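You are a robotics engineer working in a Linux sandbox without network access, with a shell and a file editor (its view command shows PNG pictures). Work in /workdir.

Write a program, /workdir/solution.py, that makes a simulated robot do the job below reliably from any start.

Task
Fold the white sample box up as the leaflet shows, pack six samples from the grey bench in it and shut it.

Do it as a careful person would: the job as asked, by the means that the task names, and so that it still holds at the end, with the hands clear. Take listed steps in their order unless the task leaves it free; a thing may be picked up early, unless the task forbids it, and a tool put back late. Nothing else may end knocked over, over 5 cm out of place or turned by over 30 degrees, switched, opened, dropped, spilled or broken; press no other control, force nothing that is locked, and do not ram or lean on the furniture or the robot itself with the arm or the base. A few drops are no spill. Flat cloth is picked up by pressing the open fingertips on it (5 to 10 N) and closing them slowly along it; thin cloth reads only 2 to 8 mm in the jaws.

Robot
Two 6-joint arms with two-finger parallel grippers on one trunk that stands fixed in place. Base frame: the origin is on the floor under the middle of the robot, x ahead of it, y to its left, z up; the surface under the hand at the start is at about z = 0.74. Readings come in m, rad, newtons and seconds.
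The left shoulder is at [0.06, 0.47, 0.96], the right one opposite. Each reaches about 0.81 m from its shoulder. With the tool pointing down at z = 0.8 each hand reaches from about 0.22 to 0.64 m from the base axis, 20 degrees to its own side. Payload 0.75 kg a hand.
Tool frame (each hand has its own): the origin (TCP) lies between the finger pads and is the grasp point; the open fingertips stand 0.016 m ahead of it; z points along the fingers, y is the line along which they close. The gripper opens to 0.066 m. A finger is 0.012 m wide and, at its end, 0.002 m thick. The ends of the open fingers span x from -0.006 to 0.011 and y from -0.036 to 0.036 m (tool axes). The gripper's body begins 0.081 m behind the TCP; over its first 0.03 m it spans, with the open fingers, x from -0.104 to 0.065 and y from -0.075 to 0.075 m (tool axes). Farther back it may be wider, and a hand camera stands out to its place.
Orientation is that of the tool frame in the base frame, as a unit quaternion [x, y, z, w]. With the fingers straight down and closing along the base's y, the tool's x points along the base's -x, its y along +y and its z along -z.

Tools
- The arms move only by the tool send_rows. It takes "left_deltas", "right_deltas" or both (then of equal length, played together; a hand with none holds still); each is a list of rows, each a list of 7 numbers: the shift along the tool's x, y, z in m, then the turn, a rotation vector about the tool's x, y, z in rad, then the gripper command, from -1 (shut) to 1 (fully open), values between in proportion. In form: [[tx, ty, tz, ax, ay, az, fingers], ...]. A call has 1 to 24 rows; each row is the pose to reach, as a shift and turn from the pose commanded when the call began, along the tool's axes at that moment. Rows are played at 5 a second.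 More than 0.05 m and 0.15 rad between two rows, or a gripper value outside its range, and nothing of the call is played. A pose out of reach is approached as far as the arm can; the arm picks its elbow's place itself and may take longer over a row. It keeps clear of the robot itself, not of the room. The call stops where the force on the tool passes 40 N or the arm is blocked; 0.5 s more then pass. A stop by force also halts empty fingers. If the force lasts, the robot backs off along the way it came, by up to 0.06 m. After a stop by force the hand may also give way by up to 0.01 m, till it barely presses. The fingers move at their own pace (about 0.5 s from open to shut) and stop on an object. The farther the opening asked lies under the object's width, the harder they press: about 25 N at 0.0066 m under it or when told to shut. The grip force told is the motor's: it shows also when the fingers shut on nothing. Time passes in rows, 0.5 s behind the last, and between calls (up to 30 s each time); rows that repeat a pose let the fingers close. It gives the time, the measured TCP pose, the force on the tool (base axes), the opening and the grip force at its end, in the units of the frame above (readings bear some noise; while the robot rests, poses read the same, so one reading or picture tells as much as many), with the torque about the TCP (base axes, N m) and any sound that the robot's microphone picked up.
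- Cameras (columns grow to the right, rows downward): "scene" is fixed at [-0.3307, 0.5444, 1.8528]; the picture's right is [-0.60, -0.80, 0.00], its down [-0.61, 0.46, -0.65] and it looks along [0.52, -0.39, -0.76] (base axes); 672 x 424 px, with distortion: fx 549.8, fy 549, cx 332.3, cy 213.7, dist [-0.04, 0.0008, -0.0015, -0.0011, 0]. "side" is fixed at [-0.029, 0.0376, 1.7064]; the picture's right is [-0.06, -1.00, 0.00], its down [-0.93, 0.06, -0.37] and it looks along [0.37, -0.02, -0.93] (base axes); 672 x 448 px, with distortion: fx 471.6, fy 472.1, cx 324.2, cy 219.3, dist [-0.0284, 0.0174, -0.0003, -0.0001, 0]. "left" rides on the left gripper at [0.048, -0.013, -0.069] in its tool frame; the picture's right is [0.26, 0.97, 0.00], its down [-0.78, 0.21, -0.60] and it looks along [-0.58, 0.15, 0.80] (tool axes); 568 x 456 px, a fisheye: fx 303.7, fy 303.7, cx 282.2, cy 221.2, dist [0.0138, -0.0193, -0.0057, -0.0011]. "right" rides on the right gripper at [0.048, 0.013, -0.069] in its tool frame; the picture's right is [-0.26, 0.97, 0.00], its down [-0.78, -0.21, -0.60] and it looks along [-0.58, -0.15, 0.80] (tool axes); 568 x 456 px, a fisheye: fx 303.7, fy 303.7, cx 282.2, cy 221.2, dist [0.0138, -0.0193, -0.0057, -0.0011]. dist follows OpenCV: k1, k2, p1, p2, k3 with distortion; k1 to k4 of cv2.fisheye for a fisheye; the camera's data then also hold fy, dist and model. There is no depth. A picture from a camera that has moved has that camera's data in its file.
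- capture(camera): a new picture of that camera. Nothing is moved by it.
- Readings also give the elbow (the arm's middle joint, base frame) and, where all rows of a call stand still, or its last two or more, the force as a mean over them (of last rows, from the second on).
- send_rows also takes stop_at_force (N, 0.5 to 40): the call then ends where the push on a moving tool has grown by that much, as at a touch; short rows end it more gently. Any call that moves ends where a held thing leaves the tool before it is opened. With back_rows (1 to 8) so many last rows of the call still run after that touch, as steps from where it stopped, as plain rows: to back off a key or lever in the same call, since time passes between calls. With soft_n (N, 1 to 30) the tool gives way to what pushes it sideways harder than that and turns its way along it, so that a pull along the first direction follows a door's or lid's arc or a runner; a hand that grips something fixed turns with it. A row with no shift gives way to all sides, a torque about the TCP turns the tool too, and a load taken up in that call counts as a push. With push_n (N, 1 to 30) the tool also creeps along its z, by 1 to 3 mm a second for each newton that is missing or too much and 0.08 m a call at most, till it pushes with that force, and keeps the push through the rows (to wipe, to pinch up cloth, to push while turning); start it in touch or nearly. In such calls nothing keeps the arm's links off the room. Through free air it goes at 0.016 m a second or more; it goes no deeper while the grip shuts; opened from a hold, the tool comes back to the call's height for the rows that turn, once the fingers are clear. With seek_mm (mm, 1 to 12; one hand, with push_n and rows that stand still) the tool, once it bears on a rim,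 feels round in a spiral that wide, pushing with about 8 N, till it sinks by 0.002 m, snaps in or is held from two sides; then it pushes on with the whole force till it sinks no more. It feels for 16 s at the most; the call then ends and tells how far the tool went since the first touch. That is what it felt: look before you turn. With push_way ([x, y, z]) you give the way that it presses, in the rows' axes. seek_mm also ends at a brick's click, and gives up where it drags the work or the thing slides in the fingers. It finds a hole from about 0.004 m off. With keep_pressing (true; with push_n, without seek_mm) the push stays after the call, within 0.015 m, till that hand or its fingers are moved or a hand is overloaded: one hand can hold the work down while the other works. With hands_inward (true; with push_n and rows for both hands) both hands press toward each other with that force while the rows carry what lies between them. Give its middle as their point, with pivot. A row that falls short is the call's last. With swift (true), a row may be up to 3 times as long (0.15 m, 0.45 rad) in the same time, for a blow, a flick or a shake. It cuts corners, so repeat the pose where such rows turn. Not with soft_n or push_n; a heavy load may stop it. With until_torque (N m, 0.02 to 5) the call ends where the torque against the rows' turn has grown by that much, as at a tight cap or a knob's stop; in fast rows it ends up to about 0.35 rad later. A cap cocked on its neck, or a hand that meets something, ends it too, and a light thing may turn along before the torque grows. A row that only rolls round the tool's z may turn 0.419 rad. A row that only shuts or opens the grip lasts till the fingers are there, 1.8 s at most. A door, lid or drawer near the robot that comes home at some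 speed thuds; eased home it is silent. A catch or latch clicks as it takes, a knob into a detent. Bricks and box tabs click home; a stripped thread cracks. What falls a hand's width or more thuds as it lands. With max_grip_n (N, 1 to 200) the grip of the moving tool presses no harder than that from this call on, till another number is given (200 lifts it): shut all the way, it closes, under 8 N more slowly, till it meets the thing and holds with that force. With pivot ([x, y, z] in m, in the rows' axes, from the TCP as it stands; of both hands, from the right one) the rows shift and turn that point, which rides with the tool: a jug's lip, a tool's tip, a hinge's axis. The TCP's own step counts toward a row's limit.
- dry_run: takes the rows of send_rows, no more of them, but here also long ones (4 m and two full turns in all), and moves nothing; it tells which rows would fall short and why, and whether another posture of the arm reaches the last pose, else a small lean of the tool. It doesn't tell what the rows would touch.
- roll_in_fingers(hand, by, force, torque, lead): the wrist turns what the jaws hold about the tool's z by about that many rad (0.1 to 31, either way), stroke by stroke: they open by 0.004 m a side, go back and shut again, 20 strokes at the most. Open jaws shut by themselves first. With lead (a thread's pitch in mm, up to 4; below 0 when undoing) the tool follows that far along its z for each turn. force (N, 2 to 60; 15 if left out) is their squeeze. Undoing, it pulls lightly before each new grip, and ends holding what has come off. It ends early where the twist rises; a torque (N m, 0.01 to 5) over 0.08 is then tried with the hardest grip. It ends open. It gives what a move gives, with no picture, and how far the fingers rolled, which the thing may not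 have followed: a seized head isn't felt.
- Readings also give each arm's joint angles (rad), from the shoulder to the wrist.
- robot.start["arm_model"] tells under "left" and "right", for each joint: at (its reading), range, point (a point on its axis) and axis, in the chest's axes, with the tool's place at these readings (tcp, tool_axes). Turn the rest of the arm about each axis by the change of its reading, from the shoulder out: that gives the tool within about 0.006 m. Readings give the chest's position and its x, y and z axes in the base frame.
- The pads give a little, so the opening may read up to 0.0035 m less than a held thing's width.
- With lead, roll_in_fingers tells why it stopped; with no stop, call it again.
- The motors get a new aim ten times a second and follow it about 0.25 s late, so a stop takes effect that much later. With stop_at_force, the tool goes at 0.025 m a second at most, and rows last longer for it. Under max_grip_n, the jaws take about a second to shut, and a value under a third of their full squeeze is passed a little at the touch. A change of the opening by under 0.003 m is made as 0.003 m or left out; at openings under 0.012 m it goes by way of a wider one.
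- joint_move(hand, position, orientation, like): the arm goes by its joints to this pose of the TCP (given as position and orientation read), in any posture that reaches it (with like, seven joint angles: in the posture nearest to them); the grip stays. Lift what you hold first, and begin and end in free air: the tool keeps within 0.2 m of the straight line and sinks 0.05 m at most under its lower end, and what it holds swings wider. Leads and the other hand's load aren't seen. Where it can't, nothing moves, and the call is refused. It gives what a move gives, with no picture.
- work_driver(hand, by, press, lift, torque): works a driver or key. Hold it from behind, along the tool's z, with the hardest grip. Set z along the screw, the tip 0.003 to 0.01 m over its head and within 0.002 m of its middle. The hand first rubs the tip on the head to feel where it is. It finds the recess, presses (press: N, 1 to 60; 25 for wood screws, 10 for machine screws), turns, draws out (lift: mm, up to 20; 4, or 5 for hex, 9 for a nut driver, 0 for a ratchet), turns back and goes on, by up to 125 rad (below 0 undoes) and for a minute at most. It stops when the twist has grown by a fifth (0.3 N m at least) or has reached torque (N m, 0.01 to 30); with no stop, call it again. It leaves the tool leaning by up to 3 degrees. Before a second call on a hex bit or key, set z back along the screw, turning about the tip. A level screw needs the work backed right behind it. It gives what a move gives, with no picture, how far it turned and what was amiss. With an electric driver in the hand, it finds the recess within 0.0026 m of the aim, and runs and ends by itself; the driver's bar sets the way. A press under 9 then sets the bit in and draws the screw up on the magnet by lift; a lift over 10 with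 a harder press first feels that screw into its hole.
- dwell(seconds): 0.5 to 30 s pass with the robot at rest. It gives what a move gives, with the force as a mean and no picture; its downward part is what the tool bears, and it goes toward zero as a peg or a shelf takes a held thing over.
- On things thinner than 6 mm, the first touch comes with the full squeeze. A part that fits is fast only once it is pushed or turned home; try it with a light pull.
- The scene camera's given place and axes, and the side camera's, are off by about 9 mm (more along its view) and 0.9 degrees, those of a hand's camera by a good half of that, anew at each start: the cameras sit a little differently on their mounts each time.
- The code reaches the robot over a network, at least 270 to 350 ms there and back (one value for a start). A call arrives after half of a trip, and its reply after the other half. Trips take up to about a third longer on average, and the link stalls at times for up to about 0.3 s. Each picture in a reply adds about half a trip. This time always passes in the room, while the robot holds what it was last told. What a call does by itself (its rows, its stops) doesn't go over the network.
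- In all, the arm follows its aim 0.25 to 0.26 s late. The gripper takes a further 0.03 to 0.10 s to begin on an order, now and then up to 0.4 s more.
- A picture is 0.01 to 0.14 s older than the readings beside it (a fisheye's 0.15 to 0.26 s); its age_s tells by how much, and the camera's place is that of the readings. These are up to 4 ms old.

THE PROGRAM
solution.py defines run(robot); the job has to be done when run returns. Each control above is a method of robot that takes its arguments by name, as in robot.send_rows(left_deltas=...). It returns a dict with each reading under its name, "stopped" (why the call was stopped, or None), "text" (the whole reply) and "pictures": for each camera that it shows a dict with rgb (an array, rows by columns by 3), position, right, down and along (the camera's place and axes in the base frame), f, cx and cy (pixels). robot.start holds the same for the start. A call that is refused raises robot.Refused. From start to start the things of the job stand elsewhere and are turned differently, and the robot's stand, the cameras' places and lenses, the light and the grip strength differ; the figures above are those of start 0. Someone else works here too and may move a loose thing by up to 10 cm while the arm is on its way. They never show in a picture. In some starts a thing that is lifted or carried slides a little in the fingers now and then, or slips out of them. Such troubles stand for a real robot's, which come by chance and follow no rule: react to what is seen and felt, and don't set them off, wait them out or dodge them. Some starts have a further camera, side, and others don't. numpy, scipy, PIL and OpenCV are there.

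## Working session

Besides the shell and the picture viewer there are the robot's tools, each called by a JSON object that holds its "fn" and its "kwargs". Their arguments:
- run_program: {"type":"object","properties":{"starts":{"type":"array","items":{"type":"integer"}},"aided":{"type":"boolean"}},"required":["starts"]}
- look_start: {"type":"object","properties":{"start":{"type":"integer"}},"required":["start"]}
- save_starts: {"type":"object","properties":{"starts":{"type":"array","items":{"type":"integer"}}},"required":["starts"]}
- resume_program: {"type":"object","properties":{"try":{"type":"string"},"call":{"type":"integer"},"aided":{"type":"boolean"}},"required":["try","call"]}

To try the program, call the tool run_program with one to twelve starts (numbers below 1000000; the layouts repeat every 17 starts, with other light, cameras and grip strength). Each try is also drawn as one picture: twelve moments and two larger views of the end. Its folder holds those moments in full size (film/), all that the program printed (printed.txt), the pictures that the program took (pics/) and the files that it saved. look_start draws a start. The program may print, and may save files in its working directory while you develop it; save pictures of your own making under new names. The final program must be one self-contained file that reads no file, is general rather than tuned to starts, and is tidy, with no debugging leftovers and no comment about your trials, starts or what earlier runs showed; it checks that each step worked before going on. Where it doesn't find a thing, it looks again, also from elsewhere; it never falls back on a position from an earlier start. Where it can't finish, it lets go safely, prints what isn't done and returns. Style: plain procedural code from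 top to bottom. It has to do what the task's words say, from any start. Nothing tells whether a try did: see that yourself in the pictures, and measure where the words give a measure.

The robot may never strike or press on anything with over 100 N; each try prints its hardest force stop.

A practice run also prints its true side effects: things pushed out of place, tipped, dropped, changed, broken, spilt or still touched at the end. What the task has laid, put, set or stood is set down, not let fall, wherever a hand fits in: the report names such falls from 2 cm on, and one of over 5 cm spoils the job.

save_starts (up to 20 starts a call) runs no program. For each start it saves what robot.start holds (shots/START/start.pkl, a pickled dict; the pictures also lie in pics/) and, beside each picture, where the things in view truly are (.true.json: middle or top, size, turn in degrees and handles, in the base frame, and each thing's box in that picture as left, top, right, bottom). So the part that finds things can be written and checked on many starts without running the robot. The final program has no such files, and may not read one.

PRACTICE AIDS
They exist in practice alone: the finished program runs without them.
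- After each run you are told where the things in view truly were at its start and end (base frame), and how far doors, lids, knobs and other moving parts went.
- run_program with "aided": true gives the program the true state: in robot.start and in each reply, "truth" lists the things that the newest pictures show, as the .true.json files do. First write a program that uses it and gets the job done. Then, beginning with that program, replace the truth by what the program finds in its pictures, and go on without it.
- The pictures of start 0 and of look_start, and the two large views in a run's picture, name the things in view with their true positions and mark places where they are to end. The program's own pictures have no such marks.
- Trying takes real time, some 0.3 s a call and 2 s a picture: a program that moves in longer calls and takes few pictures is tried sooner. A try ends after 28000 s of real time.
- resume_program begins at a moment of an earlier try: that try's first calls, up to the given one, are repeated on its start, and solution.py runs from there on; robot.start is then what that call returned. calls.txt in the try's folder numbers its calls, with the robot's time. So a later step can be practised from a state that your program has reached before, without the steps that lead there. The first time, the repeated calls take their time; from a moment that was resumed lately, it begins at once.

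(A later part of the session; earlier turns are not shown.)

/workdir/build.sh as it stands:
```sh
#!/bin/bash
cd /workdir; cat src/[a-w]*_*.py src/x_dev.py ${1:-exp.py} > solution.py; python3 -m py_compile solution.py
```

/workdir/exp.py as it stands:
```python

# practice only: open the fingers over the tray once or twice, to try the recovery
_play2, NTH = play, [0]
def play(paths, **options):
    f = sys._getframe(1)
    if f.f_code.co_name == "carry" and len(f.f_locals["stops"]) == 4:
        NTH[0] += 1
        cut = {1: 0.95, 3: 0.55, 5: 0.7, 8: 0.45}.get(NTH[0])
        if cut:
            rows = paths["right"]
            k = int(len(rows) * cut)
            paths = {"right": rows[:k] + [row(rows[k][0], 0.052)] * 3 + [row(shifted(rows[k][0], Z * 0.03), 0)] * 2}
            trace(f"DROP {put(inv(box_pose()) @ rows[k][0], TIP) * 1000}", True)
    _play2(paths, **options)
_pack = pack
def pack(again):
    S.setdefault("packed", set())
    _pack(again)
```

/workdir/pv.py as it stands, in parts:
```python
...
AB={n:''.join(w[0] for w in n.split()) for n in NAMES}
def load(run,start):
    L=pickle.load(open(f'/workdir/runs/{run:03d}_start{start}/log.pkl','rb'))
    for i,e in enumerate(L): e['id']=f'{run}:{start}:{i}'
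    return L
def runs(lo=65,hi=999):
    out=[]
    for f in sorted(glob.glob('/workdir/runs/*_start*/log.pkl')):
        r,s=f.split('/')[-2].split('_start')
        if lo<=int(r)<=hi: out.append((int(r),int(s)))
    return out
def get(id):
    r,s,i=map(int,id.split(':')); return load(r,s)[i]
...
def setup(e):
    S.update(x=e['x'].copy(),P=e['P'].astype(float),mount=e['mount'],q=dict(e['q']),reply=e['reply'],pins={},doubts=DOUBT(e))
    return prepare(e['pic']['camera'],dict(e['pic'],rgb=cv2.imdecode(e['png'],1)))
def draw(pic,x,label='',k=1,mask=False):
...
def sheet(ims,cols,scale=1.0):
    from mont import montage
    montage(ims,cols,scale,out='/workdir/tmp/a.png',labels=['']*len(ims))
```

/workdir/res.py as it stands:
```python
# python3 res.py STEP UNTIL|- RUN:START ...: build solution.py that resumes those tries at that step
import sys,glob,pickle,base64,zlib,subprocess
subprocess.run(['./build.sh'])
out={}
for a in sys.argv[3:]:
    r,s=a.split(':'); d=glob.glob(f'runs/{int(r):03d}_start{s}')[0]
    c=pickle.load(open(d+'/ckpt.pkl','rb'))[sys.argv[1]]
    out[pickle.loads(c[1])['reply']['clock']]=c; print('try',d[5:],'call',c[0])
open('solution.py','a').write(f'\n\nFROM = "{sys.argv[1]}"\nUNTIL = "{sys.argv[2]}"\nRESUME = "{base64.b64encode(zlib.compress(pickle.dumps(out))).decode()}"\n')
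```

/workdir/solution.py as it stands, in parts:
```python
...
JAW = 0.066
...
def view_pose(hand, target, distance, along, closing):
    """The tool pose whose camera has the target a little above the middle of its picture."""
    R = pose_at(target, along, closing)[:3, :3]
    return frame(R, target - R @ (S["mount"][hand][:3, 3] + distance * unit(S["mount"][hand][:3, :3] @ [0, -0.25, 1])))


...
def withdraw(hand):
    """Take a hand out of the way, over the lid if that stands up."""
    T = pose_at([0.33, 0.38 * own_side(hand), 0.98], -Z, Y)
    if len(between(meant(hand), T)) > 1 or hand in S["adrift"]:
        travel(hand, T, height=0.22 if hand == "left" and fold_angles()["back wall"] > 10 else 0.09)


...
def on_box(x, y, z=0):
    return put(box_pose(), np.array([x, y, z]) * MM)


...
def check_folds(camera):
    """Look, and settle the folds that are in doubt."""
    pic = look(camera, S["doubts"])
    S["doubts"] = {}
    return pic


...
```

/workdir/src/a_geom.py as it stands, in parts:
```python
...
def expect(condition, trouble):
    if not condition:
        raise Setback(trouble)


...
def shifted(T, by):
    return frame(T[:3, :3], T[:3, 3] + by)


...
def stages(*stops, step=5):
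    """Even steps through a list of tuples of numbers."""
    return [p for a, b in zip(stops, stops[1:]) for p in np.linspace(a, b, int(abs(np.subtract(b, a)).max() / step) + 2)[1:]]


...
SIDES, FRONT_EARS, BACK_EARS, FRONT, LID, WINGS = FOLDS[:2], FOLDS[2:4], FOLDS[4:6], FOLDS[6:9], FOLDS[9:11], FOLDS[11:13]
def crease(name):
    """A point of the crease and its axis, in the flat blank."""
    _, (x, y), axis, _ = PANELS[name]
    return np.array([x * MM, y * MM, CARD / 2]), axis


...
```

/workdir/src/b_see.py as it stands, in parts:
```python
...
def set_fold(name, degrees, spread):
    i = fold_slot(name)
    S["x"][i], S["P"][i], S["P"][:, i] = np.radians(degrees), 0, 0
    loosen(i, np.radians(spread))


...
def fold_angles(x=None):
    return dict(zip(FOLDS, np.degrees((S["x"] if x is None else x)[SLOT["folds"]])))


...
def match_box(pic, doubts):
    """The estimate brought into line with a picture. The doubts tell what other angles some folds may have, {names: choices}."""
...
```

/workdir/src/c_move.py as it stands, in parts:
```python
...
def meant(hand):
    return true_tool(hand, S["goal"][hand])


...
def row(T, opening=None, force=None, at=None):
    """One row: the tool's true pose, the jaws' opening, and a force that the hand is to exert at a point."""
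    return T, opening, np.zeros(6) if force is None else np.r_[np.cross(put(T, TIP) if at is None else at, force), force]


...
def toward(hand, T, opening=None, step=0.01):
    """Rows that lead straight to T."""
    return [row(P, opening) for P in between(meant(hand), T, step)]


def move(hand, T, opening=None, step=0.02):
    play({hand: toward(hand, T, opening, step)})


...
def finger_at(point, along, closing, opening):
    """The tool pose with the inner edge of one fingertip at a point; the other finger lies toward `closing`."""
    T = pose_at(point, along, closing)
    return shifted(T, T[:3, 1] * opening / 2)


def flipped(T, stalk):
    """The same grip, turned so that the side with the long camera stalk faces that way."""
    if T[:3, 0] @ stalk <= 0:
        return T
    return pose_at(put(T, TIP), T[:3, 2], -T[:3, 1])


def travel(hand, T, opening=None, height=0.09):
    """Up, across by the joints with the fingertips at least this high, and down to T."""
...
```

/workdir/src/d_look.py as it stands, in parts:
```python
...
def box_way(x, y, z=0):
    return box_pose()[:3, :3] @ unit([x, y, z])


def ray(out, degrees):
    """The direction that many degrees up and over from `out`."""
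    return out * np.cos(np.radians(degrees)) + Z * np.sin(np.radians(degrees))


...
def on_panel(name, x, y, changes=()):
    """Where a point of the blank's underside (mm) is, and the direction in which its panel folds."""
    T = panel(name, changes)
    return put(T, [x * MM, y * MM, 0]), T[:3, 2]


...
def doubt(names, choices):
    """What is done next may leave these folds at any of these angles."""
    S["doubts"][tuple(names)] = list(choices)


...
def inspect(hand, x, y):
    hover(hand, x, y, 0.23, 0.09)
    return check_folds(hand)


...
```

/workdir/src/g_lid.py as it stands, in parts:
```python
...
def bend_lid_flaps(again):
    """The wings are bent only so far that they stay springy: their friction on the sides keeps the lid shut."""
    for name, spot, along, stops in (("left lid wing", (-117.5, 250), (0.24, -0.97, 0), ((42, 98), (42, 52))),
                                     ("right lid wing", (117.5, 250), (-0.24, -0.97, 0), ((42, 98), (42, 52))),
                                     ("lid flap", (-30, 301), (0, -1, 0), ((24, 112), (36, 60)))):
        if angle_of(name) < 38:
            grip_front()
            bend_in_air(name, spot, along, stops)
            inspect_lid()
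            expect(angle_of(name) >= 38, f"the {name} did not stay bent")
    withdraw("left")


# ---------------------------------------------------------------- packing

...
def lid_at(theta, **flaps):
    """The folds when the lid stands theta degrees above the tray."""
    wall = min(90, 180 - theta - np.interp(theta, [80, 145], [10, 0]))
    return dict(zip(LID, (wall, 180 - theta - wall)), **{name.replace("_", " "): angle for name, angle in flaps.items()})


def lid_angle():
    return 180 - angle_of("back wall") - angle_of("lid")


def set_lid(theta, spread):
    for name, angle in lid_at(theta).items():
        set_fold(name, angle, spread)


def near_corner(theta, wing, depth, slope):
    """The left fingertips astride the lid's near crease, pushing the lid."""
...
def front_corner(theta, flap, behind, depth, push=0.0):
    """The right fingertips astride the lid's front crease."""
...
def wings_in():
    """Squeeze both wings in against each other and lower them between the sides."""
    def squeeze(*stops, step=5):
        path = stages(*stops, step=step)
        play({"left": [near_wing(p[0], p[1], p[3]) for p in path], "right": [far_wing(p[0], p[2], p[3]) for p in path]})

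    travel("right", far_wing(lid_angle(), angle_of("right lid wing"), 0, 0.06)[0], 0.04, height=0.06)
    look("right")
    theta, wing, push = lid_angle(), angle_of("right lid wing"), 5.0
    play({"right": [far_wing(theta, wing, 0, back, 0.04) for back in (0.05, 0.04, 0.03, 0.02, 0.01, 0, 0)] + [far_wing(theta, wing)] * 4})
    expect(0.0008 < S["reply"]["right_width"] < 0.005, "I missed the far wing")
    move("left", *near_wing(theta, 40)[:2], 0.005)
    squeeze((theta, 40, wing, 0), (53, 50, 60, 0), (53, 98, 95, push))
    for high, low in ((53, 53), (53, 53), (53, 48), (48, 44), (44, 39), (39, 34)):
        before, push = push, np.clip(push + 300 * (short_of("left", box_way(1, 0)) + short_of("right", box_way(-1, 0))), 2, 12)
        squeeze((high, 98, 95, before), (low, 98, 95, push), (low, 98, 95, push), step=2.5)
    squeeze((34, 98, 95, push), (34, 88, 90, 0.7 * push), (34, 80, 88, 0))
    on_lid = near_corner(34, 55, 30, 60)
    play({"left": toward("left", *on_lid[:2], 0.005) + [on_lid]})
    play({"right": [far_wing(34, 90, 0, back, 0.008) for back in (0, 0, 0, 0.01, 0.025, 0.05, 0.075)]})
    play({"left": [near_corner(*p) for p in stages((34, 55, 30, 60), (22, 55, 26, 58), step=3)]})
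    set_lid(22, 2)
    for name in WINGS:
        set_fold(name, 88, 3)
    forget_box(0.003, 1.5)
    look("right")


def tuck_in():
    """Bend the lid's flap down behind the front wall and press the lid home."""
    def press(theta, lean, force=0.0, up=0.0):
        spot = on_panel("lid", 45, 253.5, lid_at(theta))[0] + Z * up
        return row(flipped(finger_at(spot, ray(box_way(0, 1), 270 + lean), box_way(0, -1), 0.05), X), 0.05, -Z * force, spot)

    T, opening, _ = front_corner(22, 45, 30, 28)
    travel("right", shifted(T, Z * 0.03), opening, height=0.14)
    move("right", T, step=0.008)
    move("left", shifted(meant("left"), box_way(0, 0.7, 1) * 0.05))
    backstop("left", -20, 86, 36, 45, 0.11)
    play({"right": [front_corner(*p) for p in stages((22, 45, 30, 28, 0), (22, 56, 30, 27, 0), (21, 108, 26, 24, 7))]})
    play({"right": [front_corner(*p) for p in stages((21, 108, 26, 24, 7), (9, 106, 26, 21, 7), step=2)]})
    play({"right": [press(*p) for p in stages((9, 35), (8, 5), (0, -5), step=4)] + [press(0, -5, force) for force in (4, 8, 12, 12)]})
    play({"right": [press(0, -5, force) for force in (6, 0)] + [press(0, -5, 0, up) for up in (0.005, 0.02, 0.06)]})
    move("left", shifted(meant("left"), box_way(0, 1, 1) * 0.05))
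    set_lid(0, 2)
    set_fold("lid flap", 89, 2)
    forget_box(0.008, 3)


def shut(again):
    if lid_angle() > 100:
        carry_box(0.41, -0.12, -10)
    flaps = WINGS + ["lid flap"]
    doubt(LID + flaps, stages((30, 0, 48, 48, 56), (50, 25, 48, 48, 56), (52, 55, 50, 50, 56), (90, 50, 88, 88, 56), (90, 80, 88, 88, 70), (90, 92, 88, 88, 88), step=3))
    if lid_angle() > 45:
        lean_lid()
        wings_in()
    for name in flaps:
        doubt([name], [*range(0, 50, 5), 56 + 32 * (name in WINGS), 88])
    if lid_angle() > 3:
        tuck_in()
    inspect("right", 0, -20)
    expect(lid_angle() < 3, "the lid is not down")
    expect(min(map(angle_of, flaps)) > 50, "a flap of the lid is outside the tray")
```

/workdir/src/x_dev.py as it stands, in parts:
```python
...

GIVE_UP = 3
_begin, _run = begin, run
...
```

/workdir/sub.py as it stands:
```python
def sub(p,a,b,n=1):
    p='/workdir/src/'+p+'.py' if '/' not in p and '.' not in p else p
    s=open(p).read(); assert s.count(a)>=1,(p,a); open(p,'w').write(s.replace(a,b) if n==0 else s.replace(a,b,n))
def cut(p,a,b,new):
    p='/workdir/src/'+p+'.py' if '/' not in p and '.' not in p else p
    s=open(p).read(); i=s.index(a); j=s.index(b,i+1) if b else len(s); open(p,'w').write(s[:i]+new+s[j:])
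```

{"fn": "resume_program", "kwargs": {"try": "075_start43", "call": 320, "aided": true}}

```text
start 43: the program ran to its end; ended at 1267 s after 244 calls; force stops 0; side effects: none; picture: runs/076_start43/film.png
truly, at the start (base frame, m): white sample box middle [0.435, 0.215, 0.741], turned 20.0 degrees; sample middle [0.372, -0.027, 0.749], turned -63.0 degrees; white sample box inside top [0.435, 0.217, 0.743], turned 20.0 degrees; sample middle [0.554, -0.133, 0.749], turned -95.0 degrees; sample middle [0.555, -0.009, 0.749], turned -72.0 degrees; sample middle [0.475, -0.125, 0.749], turned -81.0 degrees; sample middle [0.378, -0.109, 0.749], turned -84.0 degrees; sample middle [0.476, -0.05, 0.749], turned -93.0 degrees; white sample box back wall middle [0.4, 0.313, 0.741], turned to -0.0 degrees (shut 90.0, open 0.0); white sample box left side middle [0.323, 0.175, 0.741], turned to 0.0 degrees (shut 90.0, open 0.0); white sample box front wall middle [0.47, 0.117, 0.741], turned to -0.0 degrees (shut 90.0, open 0.0); white sample box right side middle [0.547, 0.255, 0.741], turned to 0.0 degrees (shut 90.0, open 0.0); white sample box left back ear middle [0.288, 0.273, 0.741], turned to 0.0 degrees (shut 90.0, open 0.0); white sample box right back ear middle [0.512, 0.352, 0.741], turned to 0.0 degrees (shut 90.0, open 0.0); white sample box wall top middle [0.479, 0.092, 0.741], turned to -0.0 degrees (shut 90.0, open 0.0); white sample box left front ear middle [0.359, 0.074, 0.741], turned to -0.0 degrees (shut 90.0, open 0.0)
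truly, at the end (base frame, m): white sample box middle [0.408, -0.135, 0.741], turned -11.0 degrees; sample middle [0.4, -0.163, 0.752], turned 168.0 degrees; white sample box inside top [0.408, -0.133, 0.743], turned -11.0 degrees; sample middle [0.348, -0.154, 0.752], turned 169.0 degrees; sample middle [0.411, -0.101, 0.752], turned 169.0 degrees; sample middle [0.454, -0.176, 0.752], turned 169.0 degrees; sample middle [0.354, -0.088, 0.752], turned 164.0 degrees; white sample box wall top middle [0.393, -0.212, 0.787], turned to 90.6 degrees (shut 90.0, open 0.0); white sample box front wall middle [0.393, -0.215, 0.764], turned to 89.3 degrees (shut 90.0, open 0.0); white sample box left front ear middle [0.326, -0.199, 0.764], turned to 89.6 degrees (shut 90.0, open 0.0); white sample box inner wall middle [0.394, -0.208, 0.764], turned to 88.5 degrees (shut 90.0, open 0.0); white sample box lid flap middle [0.394, -0.205, 0.762], turned to 88.4 degrees (shut 90.0, open 0.0); white sample box right front ear middle [0.46, -0.225, 0.764], turned to 89.6 degrees (shut 90.0, open 0.0); white sample box lid middle [0.409, -0.13, 0.783], turned to 92.0 degrees (shut 90.0, open 0.0); white sample box left side middle [0.313, -0.117, 0.764], turned to 89.8 degrees (shut 90.0, open 0.0); white sample box left lid wing middle [0.317, -0.115, 0.766], turned to 87.6 degrees (shut 90.0, open 0.0)
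truly, parts that move: white sample box back wall turns from 90 (shut) to 0 (open) degrees: -0 at the start, -1.3 to 90.5 on the way, 90.5 at the end; white sample box left side turns from 90 (shut) to 0 (open) degrees: 0 at the start, 0 to 161.2 on the way, 89.8 at the end; white sample box front wall turns from 90 (shut) to 0 (open) degrees: -0 at the start, -0 to 90.9 on the way, 89.3 at the end; white sample box right side turns from 90 (shut) to 0 (open) degrees: 0 at the start, 0 to 160.9 on the way, 89.4 at the end; white sample box left back ear turns from 90 (shut) to 0 (open) degrees: 0 at the start, -78.9 to 167.4 on the way, 90 at the end; white sample box right back ear turns from 90 (shut) to 0 (open) degrees: 0 at the start, -78.8 to 168.8 on the way, 90 at the end; white sample box wall top turns from 90 (shut) to 0 (open) degrees: -0 at the start, -0 to 98.5 on the way, 90.6 at the end; white sample box left front ear turns from 90 (shut) to 0 (open) degrees: -0 at the start, -78.9 to 150.7 on the way, 89.6 at the end
782 DROP [55. 35. 42.]
902 DROP [  0.5 -31.   56.5]
1018 DROP [-54.  -31.   56.5]
1114 pack ok
1223 shut SETBACK the lid is not down
Setback: the lid is not down
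1240 shut SETBACK the lid is not down
Setback: the lid is not down
1258 shut ok
The box is folded, packed and shut.
```

```bash
cd /workdir && grep -n "DROP\|look right \(pack\|find_astray\|shut\|find_box\)\|pick:\|SETBACK\|== \|##\|look left find\|tuck_in" runs/076_start43/trace.txt | cut -d: -f2- | cut -c1-170 | tail -75
```

```text
758 == pack 0
765 #324 look right pack:4 168/191 err -0,2,0.3  0.1s
777 #328 pick:8  |r 127,-167,12 lag -1,0,-0 w66.0 g0 F-0,0,3
779 #329 pick:10  |r 127,-167,12 lag -1,0,-0 w44.9 g34 F-0,0,5 held -5,-3,3 t0
782 DROP [55. 35. 42.]
792 #334 look right pack:4 173/191 err -0,2,0.3  0.1s
795 #337 look right find_astray:3 170/191 err -0,2,0.3  0.1s
834 #356 pick:8  |r 53,24,13 lag -2,1,1 w55.9 g0 F-2,0,3
839 #359 pick:10 box 414,-121,-10 |r 57,22,11 lag 2,-1,-1 w44.9 g33 F3,4,-1 held -4,-2,-2 t0
852 #367 look right pack:4 170/191 err -1,3,0.5  0.1s
864 #371 pick:8  |r 204,-148,12 lag 0,-1,0 w65.8 g0 F-0,-0,3
866 #372 pick:10  |r 204,-148,11 lag 1,-1,-1 w44.9 g33 F-1,-0,3 held -4,-3,2 t0
885 #381 look right pack:4 177/190 err 0,3,0.6  0.1s
897 #385 pick:8  |r 58,-254,12 lag -0,-0,0 w66.0 g0 F0,1,3
899 #386 pick:10  |r 57,-254,12 lag -0,-0,0 w44.9 g33 F-3,-1,3 held -4,-4,3 t0
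902 DROP [  0.5 -31.   56.5]
911 #391 look right pack:4 172/190 err 0,3,0.6  0.1s
914 #394 look right find_astray:3 171/190 err 0,3,0.6  0.1s
952 #413 pick:8  |r -2,-32,13 lag -1,1,1 w55.9 g0 F1,2,3
954 #414 pick:10  |r -2,-32,13 lag -1,1,1 w44.9 g33 F-0,3,4 held -5,-1,1 t0
968 #422 look right pack:4 169/190 err 0,2,0.5  0.1s
980 #426 pick:8  |r -19,-266,12 lag 1,0,0 w66.0 g0 F1,1,4
982 #427 pick:10  |r -18,-266,12 lag 1,0,-0 w44.9 g33 F-1,0,4 held -3,-4,3 t0
1000 #436 look right pack:4 174/190 err -1,3,0.6  0.1s
1012 #440 pick:8  |r 139,-239,13 lag 0,0,1 w65.8 g0 F2,1,3
1014 #441 pick:10  |r 137,-241,12 lag -1,-1,0 w44.9 g33 F-1,-1,4 held -4,-4,3 t0
1018 DROP [-54.  -31.   56.5]
1027 #446 look right pack:4 170/190 err -1,3,0.6  0.1s
1029 #449 look right find_astray:3 169/190 err -1,3,0.6  0.1s
1064 #465 pick:8 box 410,-121,-11 |r -53,-30,14 lag 1,0,2 w55.9 g0 F1,-0,4
1069 #468 pick:10 box 408,-122,-11 |r -55,-34,11 lag -0,-3,-1 w44.9 g33 F-1,-3,3 held -3,-1,-1 t0
1082 #476 look right pack:4 169/186 err -0,3,0.5  0.1s
1094 #480 pick:8  |r 226,-224,12 lag -0,-1,0 w65.8 g0 F1,0,2
1095 #481 pick:10  |r 226,-224,12 lag -0,-2,-0 w44.9 g33 F6,2,5 held -4,-3,3 t0
1114 #490 look right pack:4 170/190 err -1,3,0.4  0.1s
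1114 == shut 0
1188 #522 tuck_in:8  l=67 |r 46,-59,96 lag 1,0,2 w54.7 g0 F2,2,3
1189 #523 tuck_in:9  |l -82,4,121 lag 0,-1,-2 w52.0 g0 F5,-10,-4
1198 #526 tuck_in:11 box 404,-122,-7 lf=112 |r 44,-44,89 lag -1,6,4 w31.5 g2 F9,3,-2
1201 ## stopped in row 7 (right hand): the held thing left the tool; the commanded pose is now the measured one
1203 #528 tuck_in:12 box 403,-121,-7 l=78 lf=115 |r 43,-46,65 lag -2,10,6 w30.8 g3 F1,-2,5
1206 #529 tuck_in:13 box 408,-135,-11 l=92 lf=88 |r 42,-73,45 lag -3,-3,-5 w49.9 g0 F-1,-1,12
1208 #530 tuck_in:14  |r 44,-69,107 lag -1,1,-3 w49.9 g0 F-1,-1,-4
1210 #531 tuck_in:15  |l -21,121,69 lag -1,-0,-3 w49.0 g0 F9,-7,-5
1223 #539 look right shut:12 146/169 err 1,2,0.7 l88/92 0.9s
1223 shut SETBACK the lid is not down
1236 #547 look right find_box:9 264/278 err 1,3,0.7  0.1s
1236 == shut 1
1240 #550 look right shut:12 191/249 err 1,2,0.7  0.8s
1240 shut SETBACK the lid is not down
1253 #558 look right find_box:9 288/322 err 2,3,0.8  0.1s
1253 == shut 2
1258 #561 look right shut:12 193/245 err 2,3,0.8  0.9s
```

```bash
cd /workdir && python3 - <<'E'
exec(open('pv.py').read())
ims=[]
for r,s in runs(71):
    for e in load(r,s):
        if e['who'].startswith('shut:12'):
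            f=fold_angles(e['after']); print(e['id'],' '.join(f"{AB[n]}{f[n]:.0f}" for n in LID+WINGS+['lid flap']), 'theta %.1f'%(180-f['back wall']-f['lid']))
            if r==76 or (r,s)==(75,9):
                pic=setup(e); ims.append(draw(pic,e['after'],e['id']))
sheet(ims,2,1)
E
```

```text
71:11:96 bw89 l82 llw88 rlw88 lf88 theta 9.6
71:11:99 bw88 l91 llw88 rlw88 lf88 theta 0.4
71:12:83 bw87 l92 llw88 rlw88 lf88 theta 0.3
71:3:82 bw89 l91 llw88 rlw88 lf88 theta 0.4
71:4:468 bw89 l91 llw88 rlw88 lf88 theta 0.5
72:10:100 bw90 l91 llw88 rlw88 lf89 theta -0.3
72:2:85 bw89 l91 llw88 rlw88 lf88 theta -0.0
72:5:85 bw89 l91 llw88 rlw88 lf89 theta -0.0
72:7:91 bw88 l91 llw88 rlw88 lf88 theta 0.8
72:8:95 bw89 l90 llw88 rlw88 lf89 theta 0.7
75:13:84 bw89 l91 llw88 rlw88 lf88 theta -0.1
75:15:86 bw89 l91 llw88 rlw88 lf88 theta -0.1
75:36:82 bw89 l90 llw88 rlw88 lf89 theta 1.2
75:9:83 bw88 l90 llw88 rlw89 lf89 theta 1.6
76:43:45 bw89 l88 llw88 rlw88 lf88 theta 3.2
76:43:48 bw89 l88 llw88 rlw88 lf88 theta 3.2
76:43:51 bw89 l89 llw88 rlw88 lf88 theta 2.2
```

View /workdir/tmp/a.png

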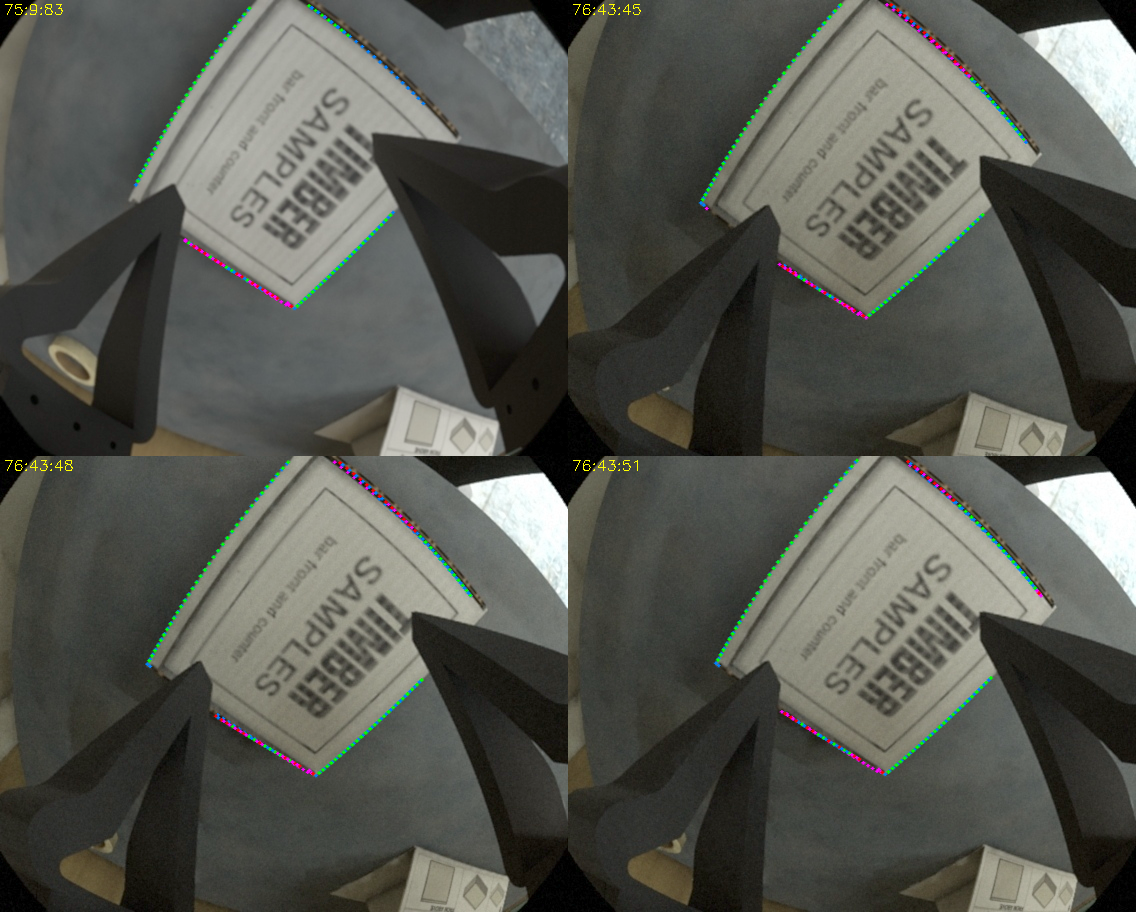

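```bash
cd /workdir && python3 - <<'E'
from sub import *
cut('src/g_lid.py','def tuck_in():','    T, opening, _ = front_corner(22','''def on_lid(theta, lean, force=0.0, up=0.0):
    """One right fingertip on the lid, near its front crease."""
    spot = on_panel("lid", 45, 253.5, lid_at(theta))[0] + Z * up
    return row(flipped(finger_at(spot, ray(box_way(0, 1), 270 + lean), box_way(0, -1), 0.05), X), 0.05, -Z * force, spot)


def press_home(rows):
    play({"right": rows + [on_lid(0, -5, force) for force in (4, 8, 12, 12)]})
    play({"right": [on_lid(0, -5, force) for force in (6, 0)] + [on_lid(0, -5, 0, up) for up in (0.005, 0.02, 0.06)]})
    set_lid(0, 2)


def tuck_in():
    """Bend the lid's flap down behind the front wall and press the lid home."""
''')
cut('src/g_lid.py','    play({"right": [press(*p) for p in stages((9, 35)','    set_fold("lid flap", 89, 2)','''    press_home([on_lid(*p) for p in stages((9, 35), (8, 5), (0, -5), step=4)])
    move("left", shifted(meant("left"), box_way(0, 1, 1) * 0.05))
''')
sub('src/g_lid.py','''    if lid_angle() > 3:
        tuck_in()
    inspect("right", 0, -20)
    expect(lid_angle() < 3, "the lid is not down")''','''    if lid_angle() > 14:
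        tuck_in()
    else:
        travel("right", *on_lid(16, -5)[:2], height=0.12)
        press_home([on_lid(theta, -5) for theta in range(14, -1, -2)])
    inspect("right", 0, -20)
    expect(lid_angle() < 4 + again, "the lid is not down")''')
sub('src/g_lid.py','''    on_lid = near_corner(34, 55, 30, 60)
    play({"left": toward("left", *on_lid[:2], 0.005) + [on_lid]})''','''    astride_lid = near_corner(34, 55, 30, 60)
    play({"left": toward("left", *astride_lid[:2], 0.005) + [astride_lid]})''')
E
sed -n '/^def on_lid/,$p' src/g_lid.py; python3 off.py 7 | tail -3; cp exp_empty.py exp.py; ./build.sh exp_empty.py
```

```text
def on_lid(theta, lean, force=0.0, up=0.0):
    """One right fingertip on the lid, near its front crease."""
    spot = on_panel("lid", 45, 253.5, lid_at(theta))[0] + Z * up
    return row(flipped(finger_at(spot, ray(box_way(0, 1), 270 + lean), box_way(0, -1), 0.05), X), 0.05, -Z * force, spot)


def press_home(rows):
    play({"right": rows + [on_lid(0, -5, force) for force in (4, 8, 12, 12)]})
    play({"right": [on_lid(0, -5, force) for force in (6, 0)] + [on_lid(0, -5, 0, up) for up in (0.005, 0.02, 0.06)]})
    set_lid(0, 2)


def tuck_in():
    """Bend the lid's flap down behind the front wall and press the lid home."""
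    T, opening, _ = front_corner(22, 45, 30, 28)
    travel("right", shifted(T, Z * 0.03), opening, height=0.14)
    move("right", T, step=0.008)
    move("left", shifted(meant("left"), box_way(0, 0.7, 1) * 0.05))
    backstop("left", -20, 86, 36, 45, 0.11)
    play({"right": [front_corner(*p) for p in stages((22, 45, 30, 28, 0), (22, 56, 30, 27, 0), (21, 108, 26, 24, 7))]})
    play({"right": [front_corner(*p) for p in stages((21, 108, 26, 24, 7), (9, 106, 26, 21, 7), step=2)]})
    press_home([on_lid(*p) for p in stages((9, 35), (8, 5), (0, -5), step=4)])
    move("left", shifted(meant("left"), box_way(0, 1, 1) * 0.05))
    set_fold("lid flap", 89, 2)
    forget_box(0.008, 3)


def shut(again):
    if lid_angle() > 100:
        carry_box(0.41, -0.12, -10)
    flaps = WINGS + ["lid flap"]
    doubt(LID + flaps, stages((30, 0, 48, 48, 56), (50, 25, 48, 48, 56), (52, 55, 50, 50, 56), (90, 50, 88, 88, 56), (90, 80, 88, 88, 70), (90, 92, 88, 88, 88), step=3))
    if lid_angle() > 45:
        lean_lid()
        wings_in()
    for name in flaps:
        doubt([name], [*range(0, 50, 5), 56 + 32 * (name in WINGS), 88])
    if lid_angle() > 14:
        tuck_in()
    else:
        travel("right", *on_lid(16, -5)[:2], height=0.12)
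        press_home([on_lid(theta, -5) for theta in range(14, -1, -2)])
    inspect("right", 0, -20)
    expect(lid_angle() < 4 + again, "the lid is not down")
    expect(min(map(angle_of, flaps)) > 50, "a flap of the lid is outside the tray")
7 pack 693s
   lean_lid:5<shut:6 box 10l
7 shut 789s
```

```bash
cd /workdir && sed -i 's/^GIVE_UP = 3/GIVE_UP = 9/' src/x_dev.py && cat src/[a-w]*_*.py > solution.py && python3 -m py_compile solution.py && wc solution.py && python3 -c "print([n%17 for n in (1000,1001,1002,1003)])"
```

```text
 1793 11218 83280 solution.py
[14, 15, 16, 0]
```

{"fn": "run_program", "kwargs": {"starts": [1000,1002]}}

```text
start 1000: the program ran to its end; ended at 1092 s after 408 calls; force stops 0; side effects: none; picture: runs/077_start1000/film.png
truly, at the start (base frame, m): white sample box middle [0.397, 0.266, 0.741], turned -19.0 degrees; sample middle [0.526, -0.139, 0.749], turned -102.0 degrees; white sample box inside top [0.398, 0.268, 0.743], turned -19.0 degrees; sample middle [0.428, -0.007, 0.749], turned -59.0 degrees; sample middle [0.309, -0.021, 0.749], turned -87.0 degrees; sample middle [0.302, -0.117, 0.749], turned -92.0 degrees; sample middle [0.535, 0.058, 0.749], turned -55.0 degrees; sample middle [0.405, -0.09, 0.749], turned -89.0 degrees; white sample box front wall middle [0.363, 0.168, 0.741], turned to -0.0 degrees (shut 90.0, open 0.0); white sample box wall top middle [0.354, 0.143, 0.741], turned to -0.0 degrees (shut 90.0, open 0.0); white sample box left side middle [0.285, 0.305, 0.741], turned to 0.0 degrees (shut 90.0, open 0.0); white sample box left front ear middle [0.25, 0.205, 0.741], turned to -0.0 degrees (shut 90.0, open 0.0); white sample box inner wall middle [0.346, 0.119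, 0.741], turned to 0.0 degrees (shut 90.0, open 0.0); white sample box right side middle [0.51, 0.227, 0.741], turned to 0.0 degrees (shut 90.0, open 0.0); white sample box right front ear middle [0.475, 0.126, 0.741], turned to -0.0 degrees (shut 90.0, open 0.0); white sample box back wall middle [0.432, 0.365, 0.741], turned to -0.0 degrees (shut 90.0, open 0.0)
truly, at the end (base frame, m): white sample box middle [0.405, -0.128, 0.741], turned -11.0 degrees; sample middle [0.397, -0.156, 0.752], turned 168.0 degrees; white sample box inside top [0.405, -0.126, 0.743], turned -11.0 degrees; sample middle [0.343, -0.147, 0.752], turned 168.0 degrees; sample middle [0.411, -0.092, 0.752], turned 169.0 degrees; sample middle [0.451, -0.168, 0.752], turned 168.0 degrees; sample middle [0.356, -0.084, 0.752], turned 170.0 degrees; sample middle [0.47, -0.106, 0.752], turned 165.0 degrees; white sample box wall top middle [0.391, -0.205, 0.787], turned to 90.6 degrees (shut 90.0, open 0.0); white sample box front wall middle [0.39, -0.208, 0.764], turned to 89.3 degrees (shut 90.0, open 0.0); white sample box inner wall middle [0.391, -0.201, 0.764], turned to 88.5 degrees (shut 90.0, open 0.0); white sample box left front ear middle [0.324, -0.192, 0.764], turned to 89.6 degrees (shut 90.0, open 0.0); white sample box lid flap middle [0.392, -0.198, 0.762], turned to 88.3 degrees (shut 90.0, open 0.0); white sample box right front ear middle [0.458, -0.217, 0.764], turned to 89.6 degrees (shut 90.0, open 0.0); white sample box lid middle [0.406, -0.123, 0.783], turned to 92.0 degrees (shut 90.0, open 0.0); white sample box left lid wing middle [0.314, -0.108, 0.766], turned to 87.6 degrees (shut 90.0, open 0.0)
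truly, parts that move: white sample box front wall turns from 90 (shut) to 0 (open) degrees: -0 at the start, -0 to 91.2 on the way, 89.3 at the end; white sample box wall top turns from 90 (shut) to 0 (open) degrees: -0 at the start, -0 to 97.6 on the way, 90.6 at the end; white sample box left side turns from 90 (shut) to 0 (open) degrees: 0 at the start, 0 to 161.1 on the way, 89.4 at the end; white sample box left front ear turns from 90 (shut) to 0 (open) degrees: -0 at the start, -78.9 to 150.7 on the way, 89.6 at the end; white sample box inner wall turns from 90 (shut) to 0 (open) degrees: 0 at the start, 0 to 109.9 on the way, 88.5 at the end; white sample box right side turns from 90 (shut) to 0 (open) degrees: 0 at the start, 0 to 160.8 on the way, 89.4 at the end; white sample box right front ear turns from 90 (shut) to 0 (open) degrees: -0 at the start, -78.8 to 147.5 on the way, 89.6 at the end; white sample box back wall turns from 90 (shut) to 0 (open) degrees: -0 at the start, -1.3 to 90.5 on the way, 90.5 at the end
Setback: the lid is not down
The box is folded, packed and shut.

start 1002: the program ran to its end; ended at 1051 s after 388 calls; force stops 0; side effects: none; picture: runs/077_start1002/film.png
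truly, at the start (base frame, m): white sample box middle [0.404, 0.22, 0.741], turned -19.0 degrees; sample middle [0.56, -0.003, 0.749], turned -62.0 degrees; white sample box inside top [0.405, 0.222, 0.743], turned -19.0 degrees; sample middle [0.543, -0.134, 0.749], turned -99.0 degrees; sample middle [0.376, -0.159, 0.749], turned -74.0 degrees; sample middle [0.365, -0.041, 0.749], turned -124.0 degrees; sample middle [0.466, -0.034, 0.749], turned -127.0 degrees; sample middle [0.492, -0.218, 0.749], turned -93.0 degrees; white sample box front wall middle [0.371, 0.121, 0.741], turned to -0.0 degrees (shut 90.0, open 0.0); white sample box left side middle [0.291, 0.258, 0.741], turned to 0.0 degrees (shut 90.0, open 0.0); white sample box wall top middle [0.362, 0.097, 0.741], turned to -0.0 degrees (shut 90.0, open 0.0); white sample box left front ear middle [0.257, 0.157, 0.741], turned to -0.0 degrees (shut 90.0, open 0.0); white sample box back wall middle [0.438, 0.319, 0.741], turned to -0.0 degrees (shut 90.0, open 0.0); white sample box inner wall middle [0.354, 0.073, 0.741], turned to 0.0 degrees (shut 90.0, open 0.0); white sample box right side middle [0.517, 0.182, 0.741], turned to 0.0 degrees (shut 90.0, open 0.0); white sample box left back ear middle [0.325, 0.357, 0.741], turned to 0.0 degrees (shut 90.0, open 0.0)
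truly, at the end (base frame, m): white sample box middle [0.404, -0.135, 0.741], turned -10.0 degrees; sample middle [0.397, -0.168, 0.752], turned 168.0 degrees; white sample box inside top [0.405, -0.133, 0.743], turned -10.0 degrees; sample middle [0.345, -0.156, 0.752], turned 170.0 degrees; sample middle [0.409, -0.101, 0.752], turned 169.0 degrees; sample middle [0.452, -0.175, 0.752], turned 171.0 degrees; sample middle [0.356, -0.089, 0.752], turned 168.0 degrees; sample middle [0.463, -0.113, 0.752], turned 171.0 degrees; white sample box wall top middle [0.391, -0.212, 0.786], turned to 91.5 degrees (shut 90.0, open 0.0); white sample box front wall middle [0.39, -0.215, 0.764], turned to 89.3 degrees (shut 90.0, open 0.0); white sample box left front ear middle [0.323, -0.2, 0.764], turned to 89.6 degrees (shut 90.0, open 0.0); white sample box inner wall middle [0.391, -0.208, 0.764], turned to 87.6 degrees (shut 90.0, open 0.0); white sample box lid flap middle [0.392, -0.205, 0.762], turned to 88.3 degrees (shut 90.0, open 0.0); white sample box right front ear middle [0.458, -0.224, 0.764], turned to 89.6 degrees (shut 90.0, open 0.0); white sample box lid middle [0.405, -0.13, 0.783], turned to 92.0 degrees (shut 90.0, open 0.0); white sample box left lid wing middle [0.313, -0.116, 0.766], turned to 87.6 degrees (shut 90.0, open 0.0)
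truly, parts that move: white sample box front wall turns from 90 (shut) to 0 (open) degrees: -0 at the start, -0 to 90.9 on the way, 89.3 at the end; white sample box left side turns from 90 (shut) to 0 (open) degrees: 0 at the start, 0 to 161.3 on the way, 89.4 at the end; white sample box wall top turns from 90 (shut) to 0 (open) degrees: -0 at the start, -0 to 98 on the way, 91.5 at the end; white sample box left front ear turns from 90 (shut) to 0 (open) degrees: -0 at the start, -78.9 to 149.1 on the way, 89.6 at the end; white sample box back wall turns from 90 (shut) to 0 (open) degrees: -0 at the start, -1.3 to 90.5 on the way, 90.5 at the end; white sample box inner wall turns from 90 (shut) to 0 (open) degrees: 0 at the start, 0 to 110 on the way, 87.6 at the end; white sample box right side turns from 90 (shut) to 0 (open) degrees: 0 at the start, 0 to 160.8 on the way, 89.4 at the end; white sample box left back ear turns from 90 (shut) to 0 (open) degrees: 0 at the start, -78.9 to 167.4 on the way, 89.9 at the end
The box is folded, packed and shut.
```

```bash
cd /workdir && cp solution.py good_077.py && python3 - <<'E'
from sub import *
sub('src/g_lid.py','''    inspect("right", 0, -20)
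    expect(lid_angle() < 4 + again''','''    withdraw("left")
    travel("right", view_pose("right", on_box(0, -20, 45), 0.23, box_way(0.5, 0, -1), box_way(0, 1)), JAW, 0.12)
    check_folds("right")
    expect(lid_angle() < 4 + again''')
E
python3 off.py 7 | tail -3
cat > exp.py <<'E'
_ph, NTH = press_home, [0]
def press_home(rows):
    NTH[0] += 1
    if NTH[0] == 1:
        play({"right": rows[:9] + [row(shifted(rows[8][0], Z * up)) for up in (0.005, 0.02, 0.05)]})
        set_lid(0, 2)
    else:
        _ph(rows)
E
python3 res.py shut - 76:43
```

```text
7 pack 693s
   lean_lid:5<shut:6 box 10l
7 shut 788s
try 076_start43 call 490
```

{"fn": "resume_program", "kwargs": {"try": "076_start43", "call": 490, "aided": true}}

```text
start 43: the program ran to its end; ended at 1304 s after 89 calls; force stops 0; side effects: none; picture: runs/078_start43/film.png
truly, at the start (base frame, m): white sample box middle [0.435, 0.215, 0.741], turned 20.0 degrees; sample middle [0.372, -0.027, 0.749], turned -63.0 degrees; white sample box inside top [0.435, 0.217, 0.743], turned 20.0 degrees; sample middle [0.554, -0.133, 0.749], turned -95.0 degrees; sample middle [0.555, -0.009, 0.749], turned -72.0 degrees; sample middle [0.475, -0.125, 0.749], turned -81.0 degrees; sample middle [0.378, -0.109, 0.749], turned -84.0 degrees; sample middle [0.476, -0.05, 0.749], turned -93.0 degrees; white sample box back wall middle [0.4, 0.313, 0.741], turned to -0.0 degrees (shut 90.0, open 0.0); white sample box left side middle [0.323, 0.175, 0.741], turned to 0.0 degrees (shut 90.0, open 0.0); white sample box front wall middle [0.47, 0.117, 0.741], turned to -0.0 degrees (shut 90.0, open 0.0); white sample box right side middle [0.547, 0.255, 0.741], turned to 0.0 degrees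 (shut 90.0, open 0.0); white sample box left back ear middle [0.288, 0.273, 0.741], turned to 0.0 degrees (shut 90.0, open 0.0); white sample box right back ear middle [0.512, 0.352, 0.741], turned to 0.0 degrees (shut 90.0, open 0.0); white sample box wall top middle [0.479, 0.092, 0.741], turned to -0.0 degrees (shut 90.0, open 0.0); white sample box left front ear middle [0.359, 0.074, 0.741], turned to -0.0 degrees (shut 90.0, open 0.0)
truly, at the end (base frame, m): white sample box middle [0.409, -0.132, 0.741], turned -11.0 degrees; white sample box inside top [0.409, -0.131, 0.743], turned -11.0 degrees; sample middle [0.455, -0.174, 0.752], turned 168.0 degrees; white sample box wall top middle [0.394, -0.209, 0.787], turned to 90.6 degrees (shut 90.0, open 0.0); white sample box front wall middle [0.393, -0.213, 0.764], turned to 89.3 degrees (shut 90.0, open 0.0); white sample box inner wall middle [0.395, -0.206, 0.764], turned to 88.5 degrees (shut 90.0, open 0.0); white sample box lid flap middle [0.395, -0.202, 0.762], turned to 88.3 degrees (shut 90.0, open 0.0); white sample box lid middle [0.41, -0.128, 0.783], turned to 92.1 degrees (shut 90.0, open 0.0); white sample box left side middle [0.314, -0.114, 0.764], turned to 89.8 degrees (shut 90.0, open 0.0); white sample box left lid wing middle [0.319, -0.112, 0.766], turned to 87.6 degrees (shut 90.0, open 0.0); white sample box right lid wing middle [0.501, -0.148, 0.766], turned to 87.6 degrees (shut 90.0, open 0.0); white sample box right side middle [0.504, -0.151, 0.764], turned to 89.4 degrees (shut 90.0, open 0.0); white sample box left back ear middle [0.355, -0.042, 0.764], turned to 89.9 degrees (shut 90.0, open 0.0); white sample box back wall middle [0.425, -0.053, 0.764], turned to 90.4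 degrees (shut 90.0, open 0.0); white sample box right back ear middle [0.494, -0.07, 0.764], turned to 89.9 degrees (shut 90.0, open 0.0); leaflet middle [0.74, 0.359, 0.873], turned -98.0 degrees
truly, parts that move: white sample box back wall turns from 90 (shut) to 0 (open) degrees: -0 at the start, -0 to 90.6 on the way, 90.4 at the end; white sample box left side turns from 90 (shut) to 0 (open) degrees: 0 at the start, 0 to 90.5 on the way, 89.8 at the end; white sample box front wall turns from 90 (shut) to 0 (open) degrees: -0 at the start, -0 to 90.1 on the way, 89.3 at the end; white sample box right side turns from 90 (shut) to 0 (open) degrees: 0 at the start, 0 to 89.4 on the way, 89.4 at the end; white sample box left back ear turns from 90 (shut) to 0 (open) degrees: 0 at the start, 0 to 90.1 on the way, 89.9 at the end; white sample box right back ear turns from 90 (shut) to 0 (open) degrees: 0 at the start, 0 to 90.1 on the way, 89.9 at the end; white sample box wall top turns from 90 (shut) to 0 (open) degrees: -0 at the start, -0 to 91.6 on the way, 90.6 at the end; white sample box left front ear turns from 90 (shut) to 0 (open) degrees: -0 at the start, -0 to -0 on the way, -0 at the end
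1214 shut SETBACK the lid is not down
Setback: the lid is not down
1241 shut SETBACK a flap of the lid is outside the tray
Setback: a flap of the lid is outside the tray
1267 shut SETBACK a flap of the lid is outside the tray
Setback: a flap of the lid is outside the tray
1294 shut SETBACK a flap of the lid is outside the tray
Setback: a flap of the lid is outside the tray
Not done: shutting the lid
```

```bash
cd /workdir && awk '$1>=1200' runs/078_start43/trace.txt | cut -c1-170 | head -22; python3 - <<'E'
exec(open('pv.py').read())
ims=[]
for e in load(78,43):
    if e['who'].startswith('shut') or e['who'].startswith('find_box:9'):
        f=fold_angles(e['after']); print(e['id'],e['who'],' '.join(f"{AB[n]}{f[n]:.0f}" for n in LID+WINGS+['lid flap']), 'theta %.1f'%(180-f['back wall']-f['lid']),{AB[k]:round(v) for k,v in e['folds'].items() if k in LID+WINGS+['lid flap']})
        if e['who'].startswith('shut') and len(ims)<2:
            pic=setup(e); ims.append(draw(pic,e['after'],e['id']))
sheet(ims,2,1)
E
```

```text
1200 #527 tuck_in:8  l=77 lf=116 |r 43,-47,66 lag -2,9,8 w30.6 g3 F1,-1,6
1203 #528 press_home:3 box 409,-132,-11 l=80 lf=96 |r 45,-70,108 lag 0,-0,-2 w49.9 g0 F0,-1,-5
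1205 #529 tuck_in:10  |l -20,122,69 lag 0,1,-3 w49.0 g0 F10,-6,-6
1214 #534 look right shut:17 331/359 err -1,0,0.4 bw86/90 l85/80 1.0s
1214 shut SETBACK the lid is not down
1218 #535 let_go:5  |l -172,488,241 lag -1,0,1 w66.0 g0 F6,-0,3
1221 #536 let_go:5  |r -120,-2,185 lag 0,-1,-1 w65.8 g0 F-0,-0,-5
1228 #542 look right find_box:9 285/312 err 0,3,0.1  0.2s
1228 == shut 1
1237 #544 press_home:1  l=92 lf=88 |r 43,-72,44 lag -2,-2,-6 w49.9 g1 F1,2,9
1238 #545 press_home:2  |r 44,-70,108 lag -1,0,-2 w49.9 g0 F-1,1,-5
1241 #548 look right shut:17 315/329 err 1,3,0.2 lf46/88 1.0s
1241 shut SETBACK a flap of the lid is outside the tray
1245 #549 let_go:5  |l -176,487,240 lag -2,1,0 w66.0 g0 F2,-1,-0
1248 #550 let_go:5  |r -116,-10,185 lag -0,-1,-2 w65.8 g0 F0,-1,-6
1254 #556 look right find_box:9 207/255 err 1,2,0.2 lf46/88 0.1s
1254 == shut 2
1263 #558 press_home:1  |r 42,-73,44 lag -3,-2,-6 w49.7 g0 F2,3,9
1265 #559 press_home:2  |r 44,-71,109 lag -1,-0,-1 w49.9 g0 F-1,-1,-5
1267 #562 look right shut:17 309/330 err 1,3,0.2 lf46/88 0.9s
1267 shut SETBACK a flap of the lid is outside the tray
1271 #563 let_go:5  |l -177,487,241 lag -2,2,1 w66.0 g0 F1,-0,0
78:43:3 shut:17 bw86 l85 llw87 rlw89 lf88 theta 9.1 {'bw': 90, 'l': 80, 'rlw': 87, 'llw': 88, 'lf': 96}
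78:43:5 find_box:9 bw87 l84 llw89 rlw89 lf88 theta 8.6 {'bw': 90, 'l': 80, 'rlw': 87, 'llw': 88, 'lf': 96}
78:43:6 shut:17 bw88 l92 llw88 rlw88 lf46 theta -0.0 {'bw': 90, 'l': 92, 'rlw': 88, 'llw': 88, 'lf': 88}
78:43:8 find_box:9 bw88 l92 llw88 rlw88 lf46 theta -0.1 {'bw': 90, 'l': 92, 'rlw': 88, 'llw': 88, 'lf': 88}
78:43:9 shut:17 bw88 l92 llw88 rlw88 lf46 theta -0.0 {'bw': 90, 'l': 92, 'rlw': 88, 'llw': 88, 'lf': 88}
78:43:11 find_box:9 bw88 l92 llw88 rlw88 lf46 theta -0.1 {'bw': 90, 'l': 92, 'rlw': 88, 'llw': 88, 'lf': 88}
78:43:12 shut:17 bw88 l92 llw88 rlw88 lf46 theta 0.0 {'bw': 90, 'l': 92, 'rlw': 88, 'llw': 88, 'lf': 88}
```

View /workdir/tmp/a.png

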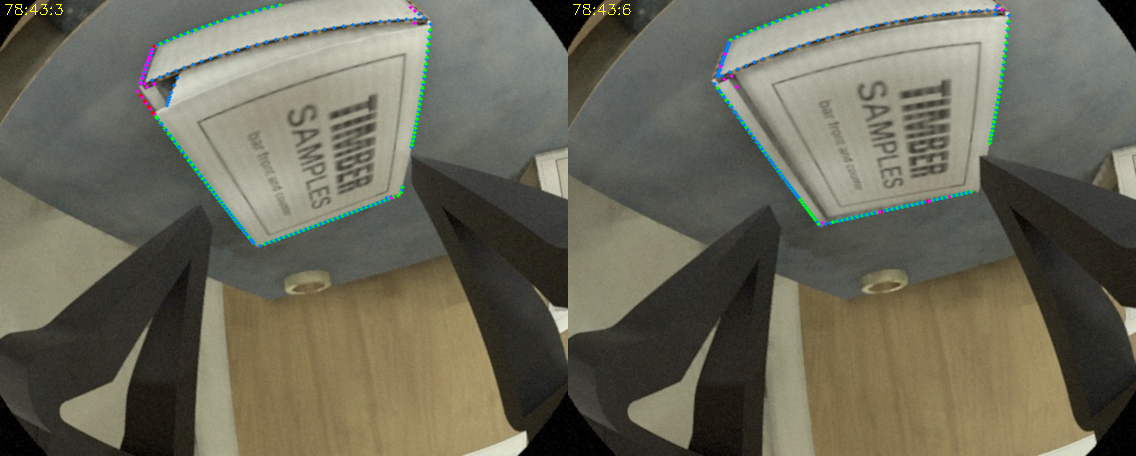

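```bash
cd /workdir && python3 - <<'E'
from sub import *
sub('src/g_lid.py','''        doubt([name], [*range(0, 50, 5), 56 + 32 * (name in WINGS), 88])''','''        doubt([name], [*range(-5, 25, 5), 88])''')
exec(open('pv.py').read())
for i in (3,6,9):
    e=get(f'78:43:{i}'); pic=setup(e); d=dict(e['doubts'])
    for n in WINGS+['lid flap']: d[(n,)]=[*range(-5,25,5),88]
    f=fold_angles(match_box(pic,d)['x']); print(' '.join(f"{AB[n]}{f[n]:.0f}" for n in LID+WINGS+['lid flap']))
E
cp exp_empty.py exp.py; ./build.sh exp_empty.py; python3 -c "print([n%17 for n in range(102,114)])"
```

```text
bw86 l85 llw87 rlw89 lf88
bw88 l92 llw88 rlw88 lf88
bw88 l92 llw88 rlw88 lf46
[0, 1, 2, 3, 4, 5, 6, 7, 8, 9, 10, 11]
```

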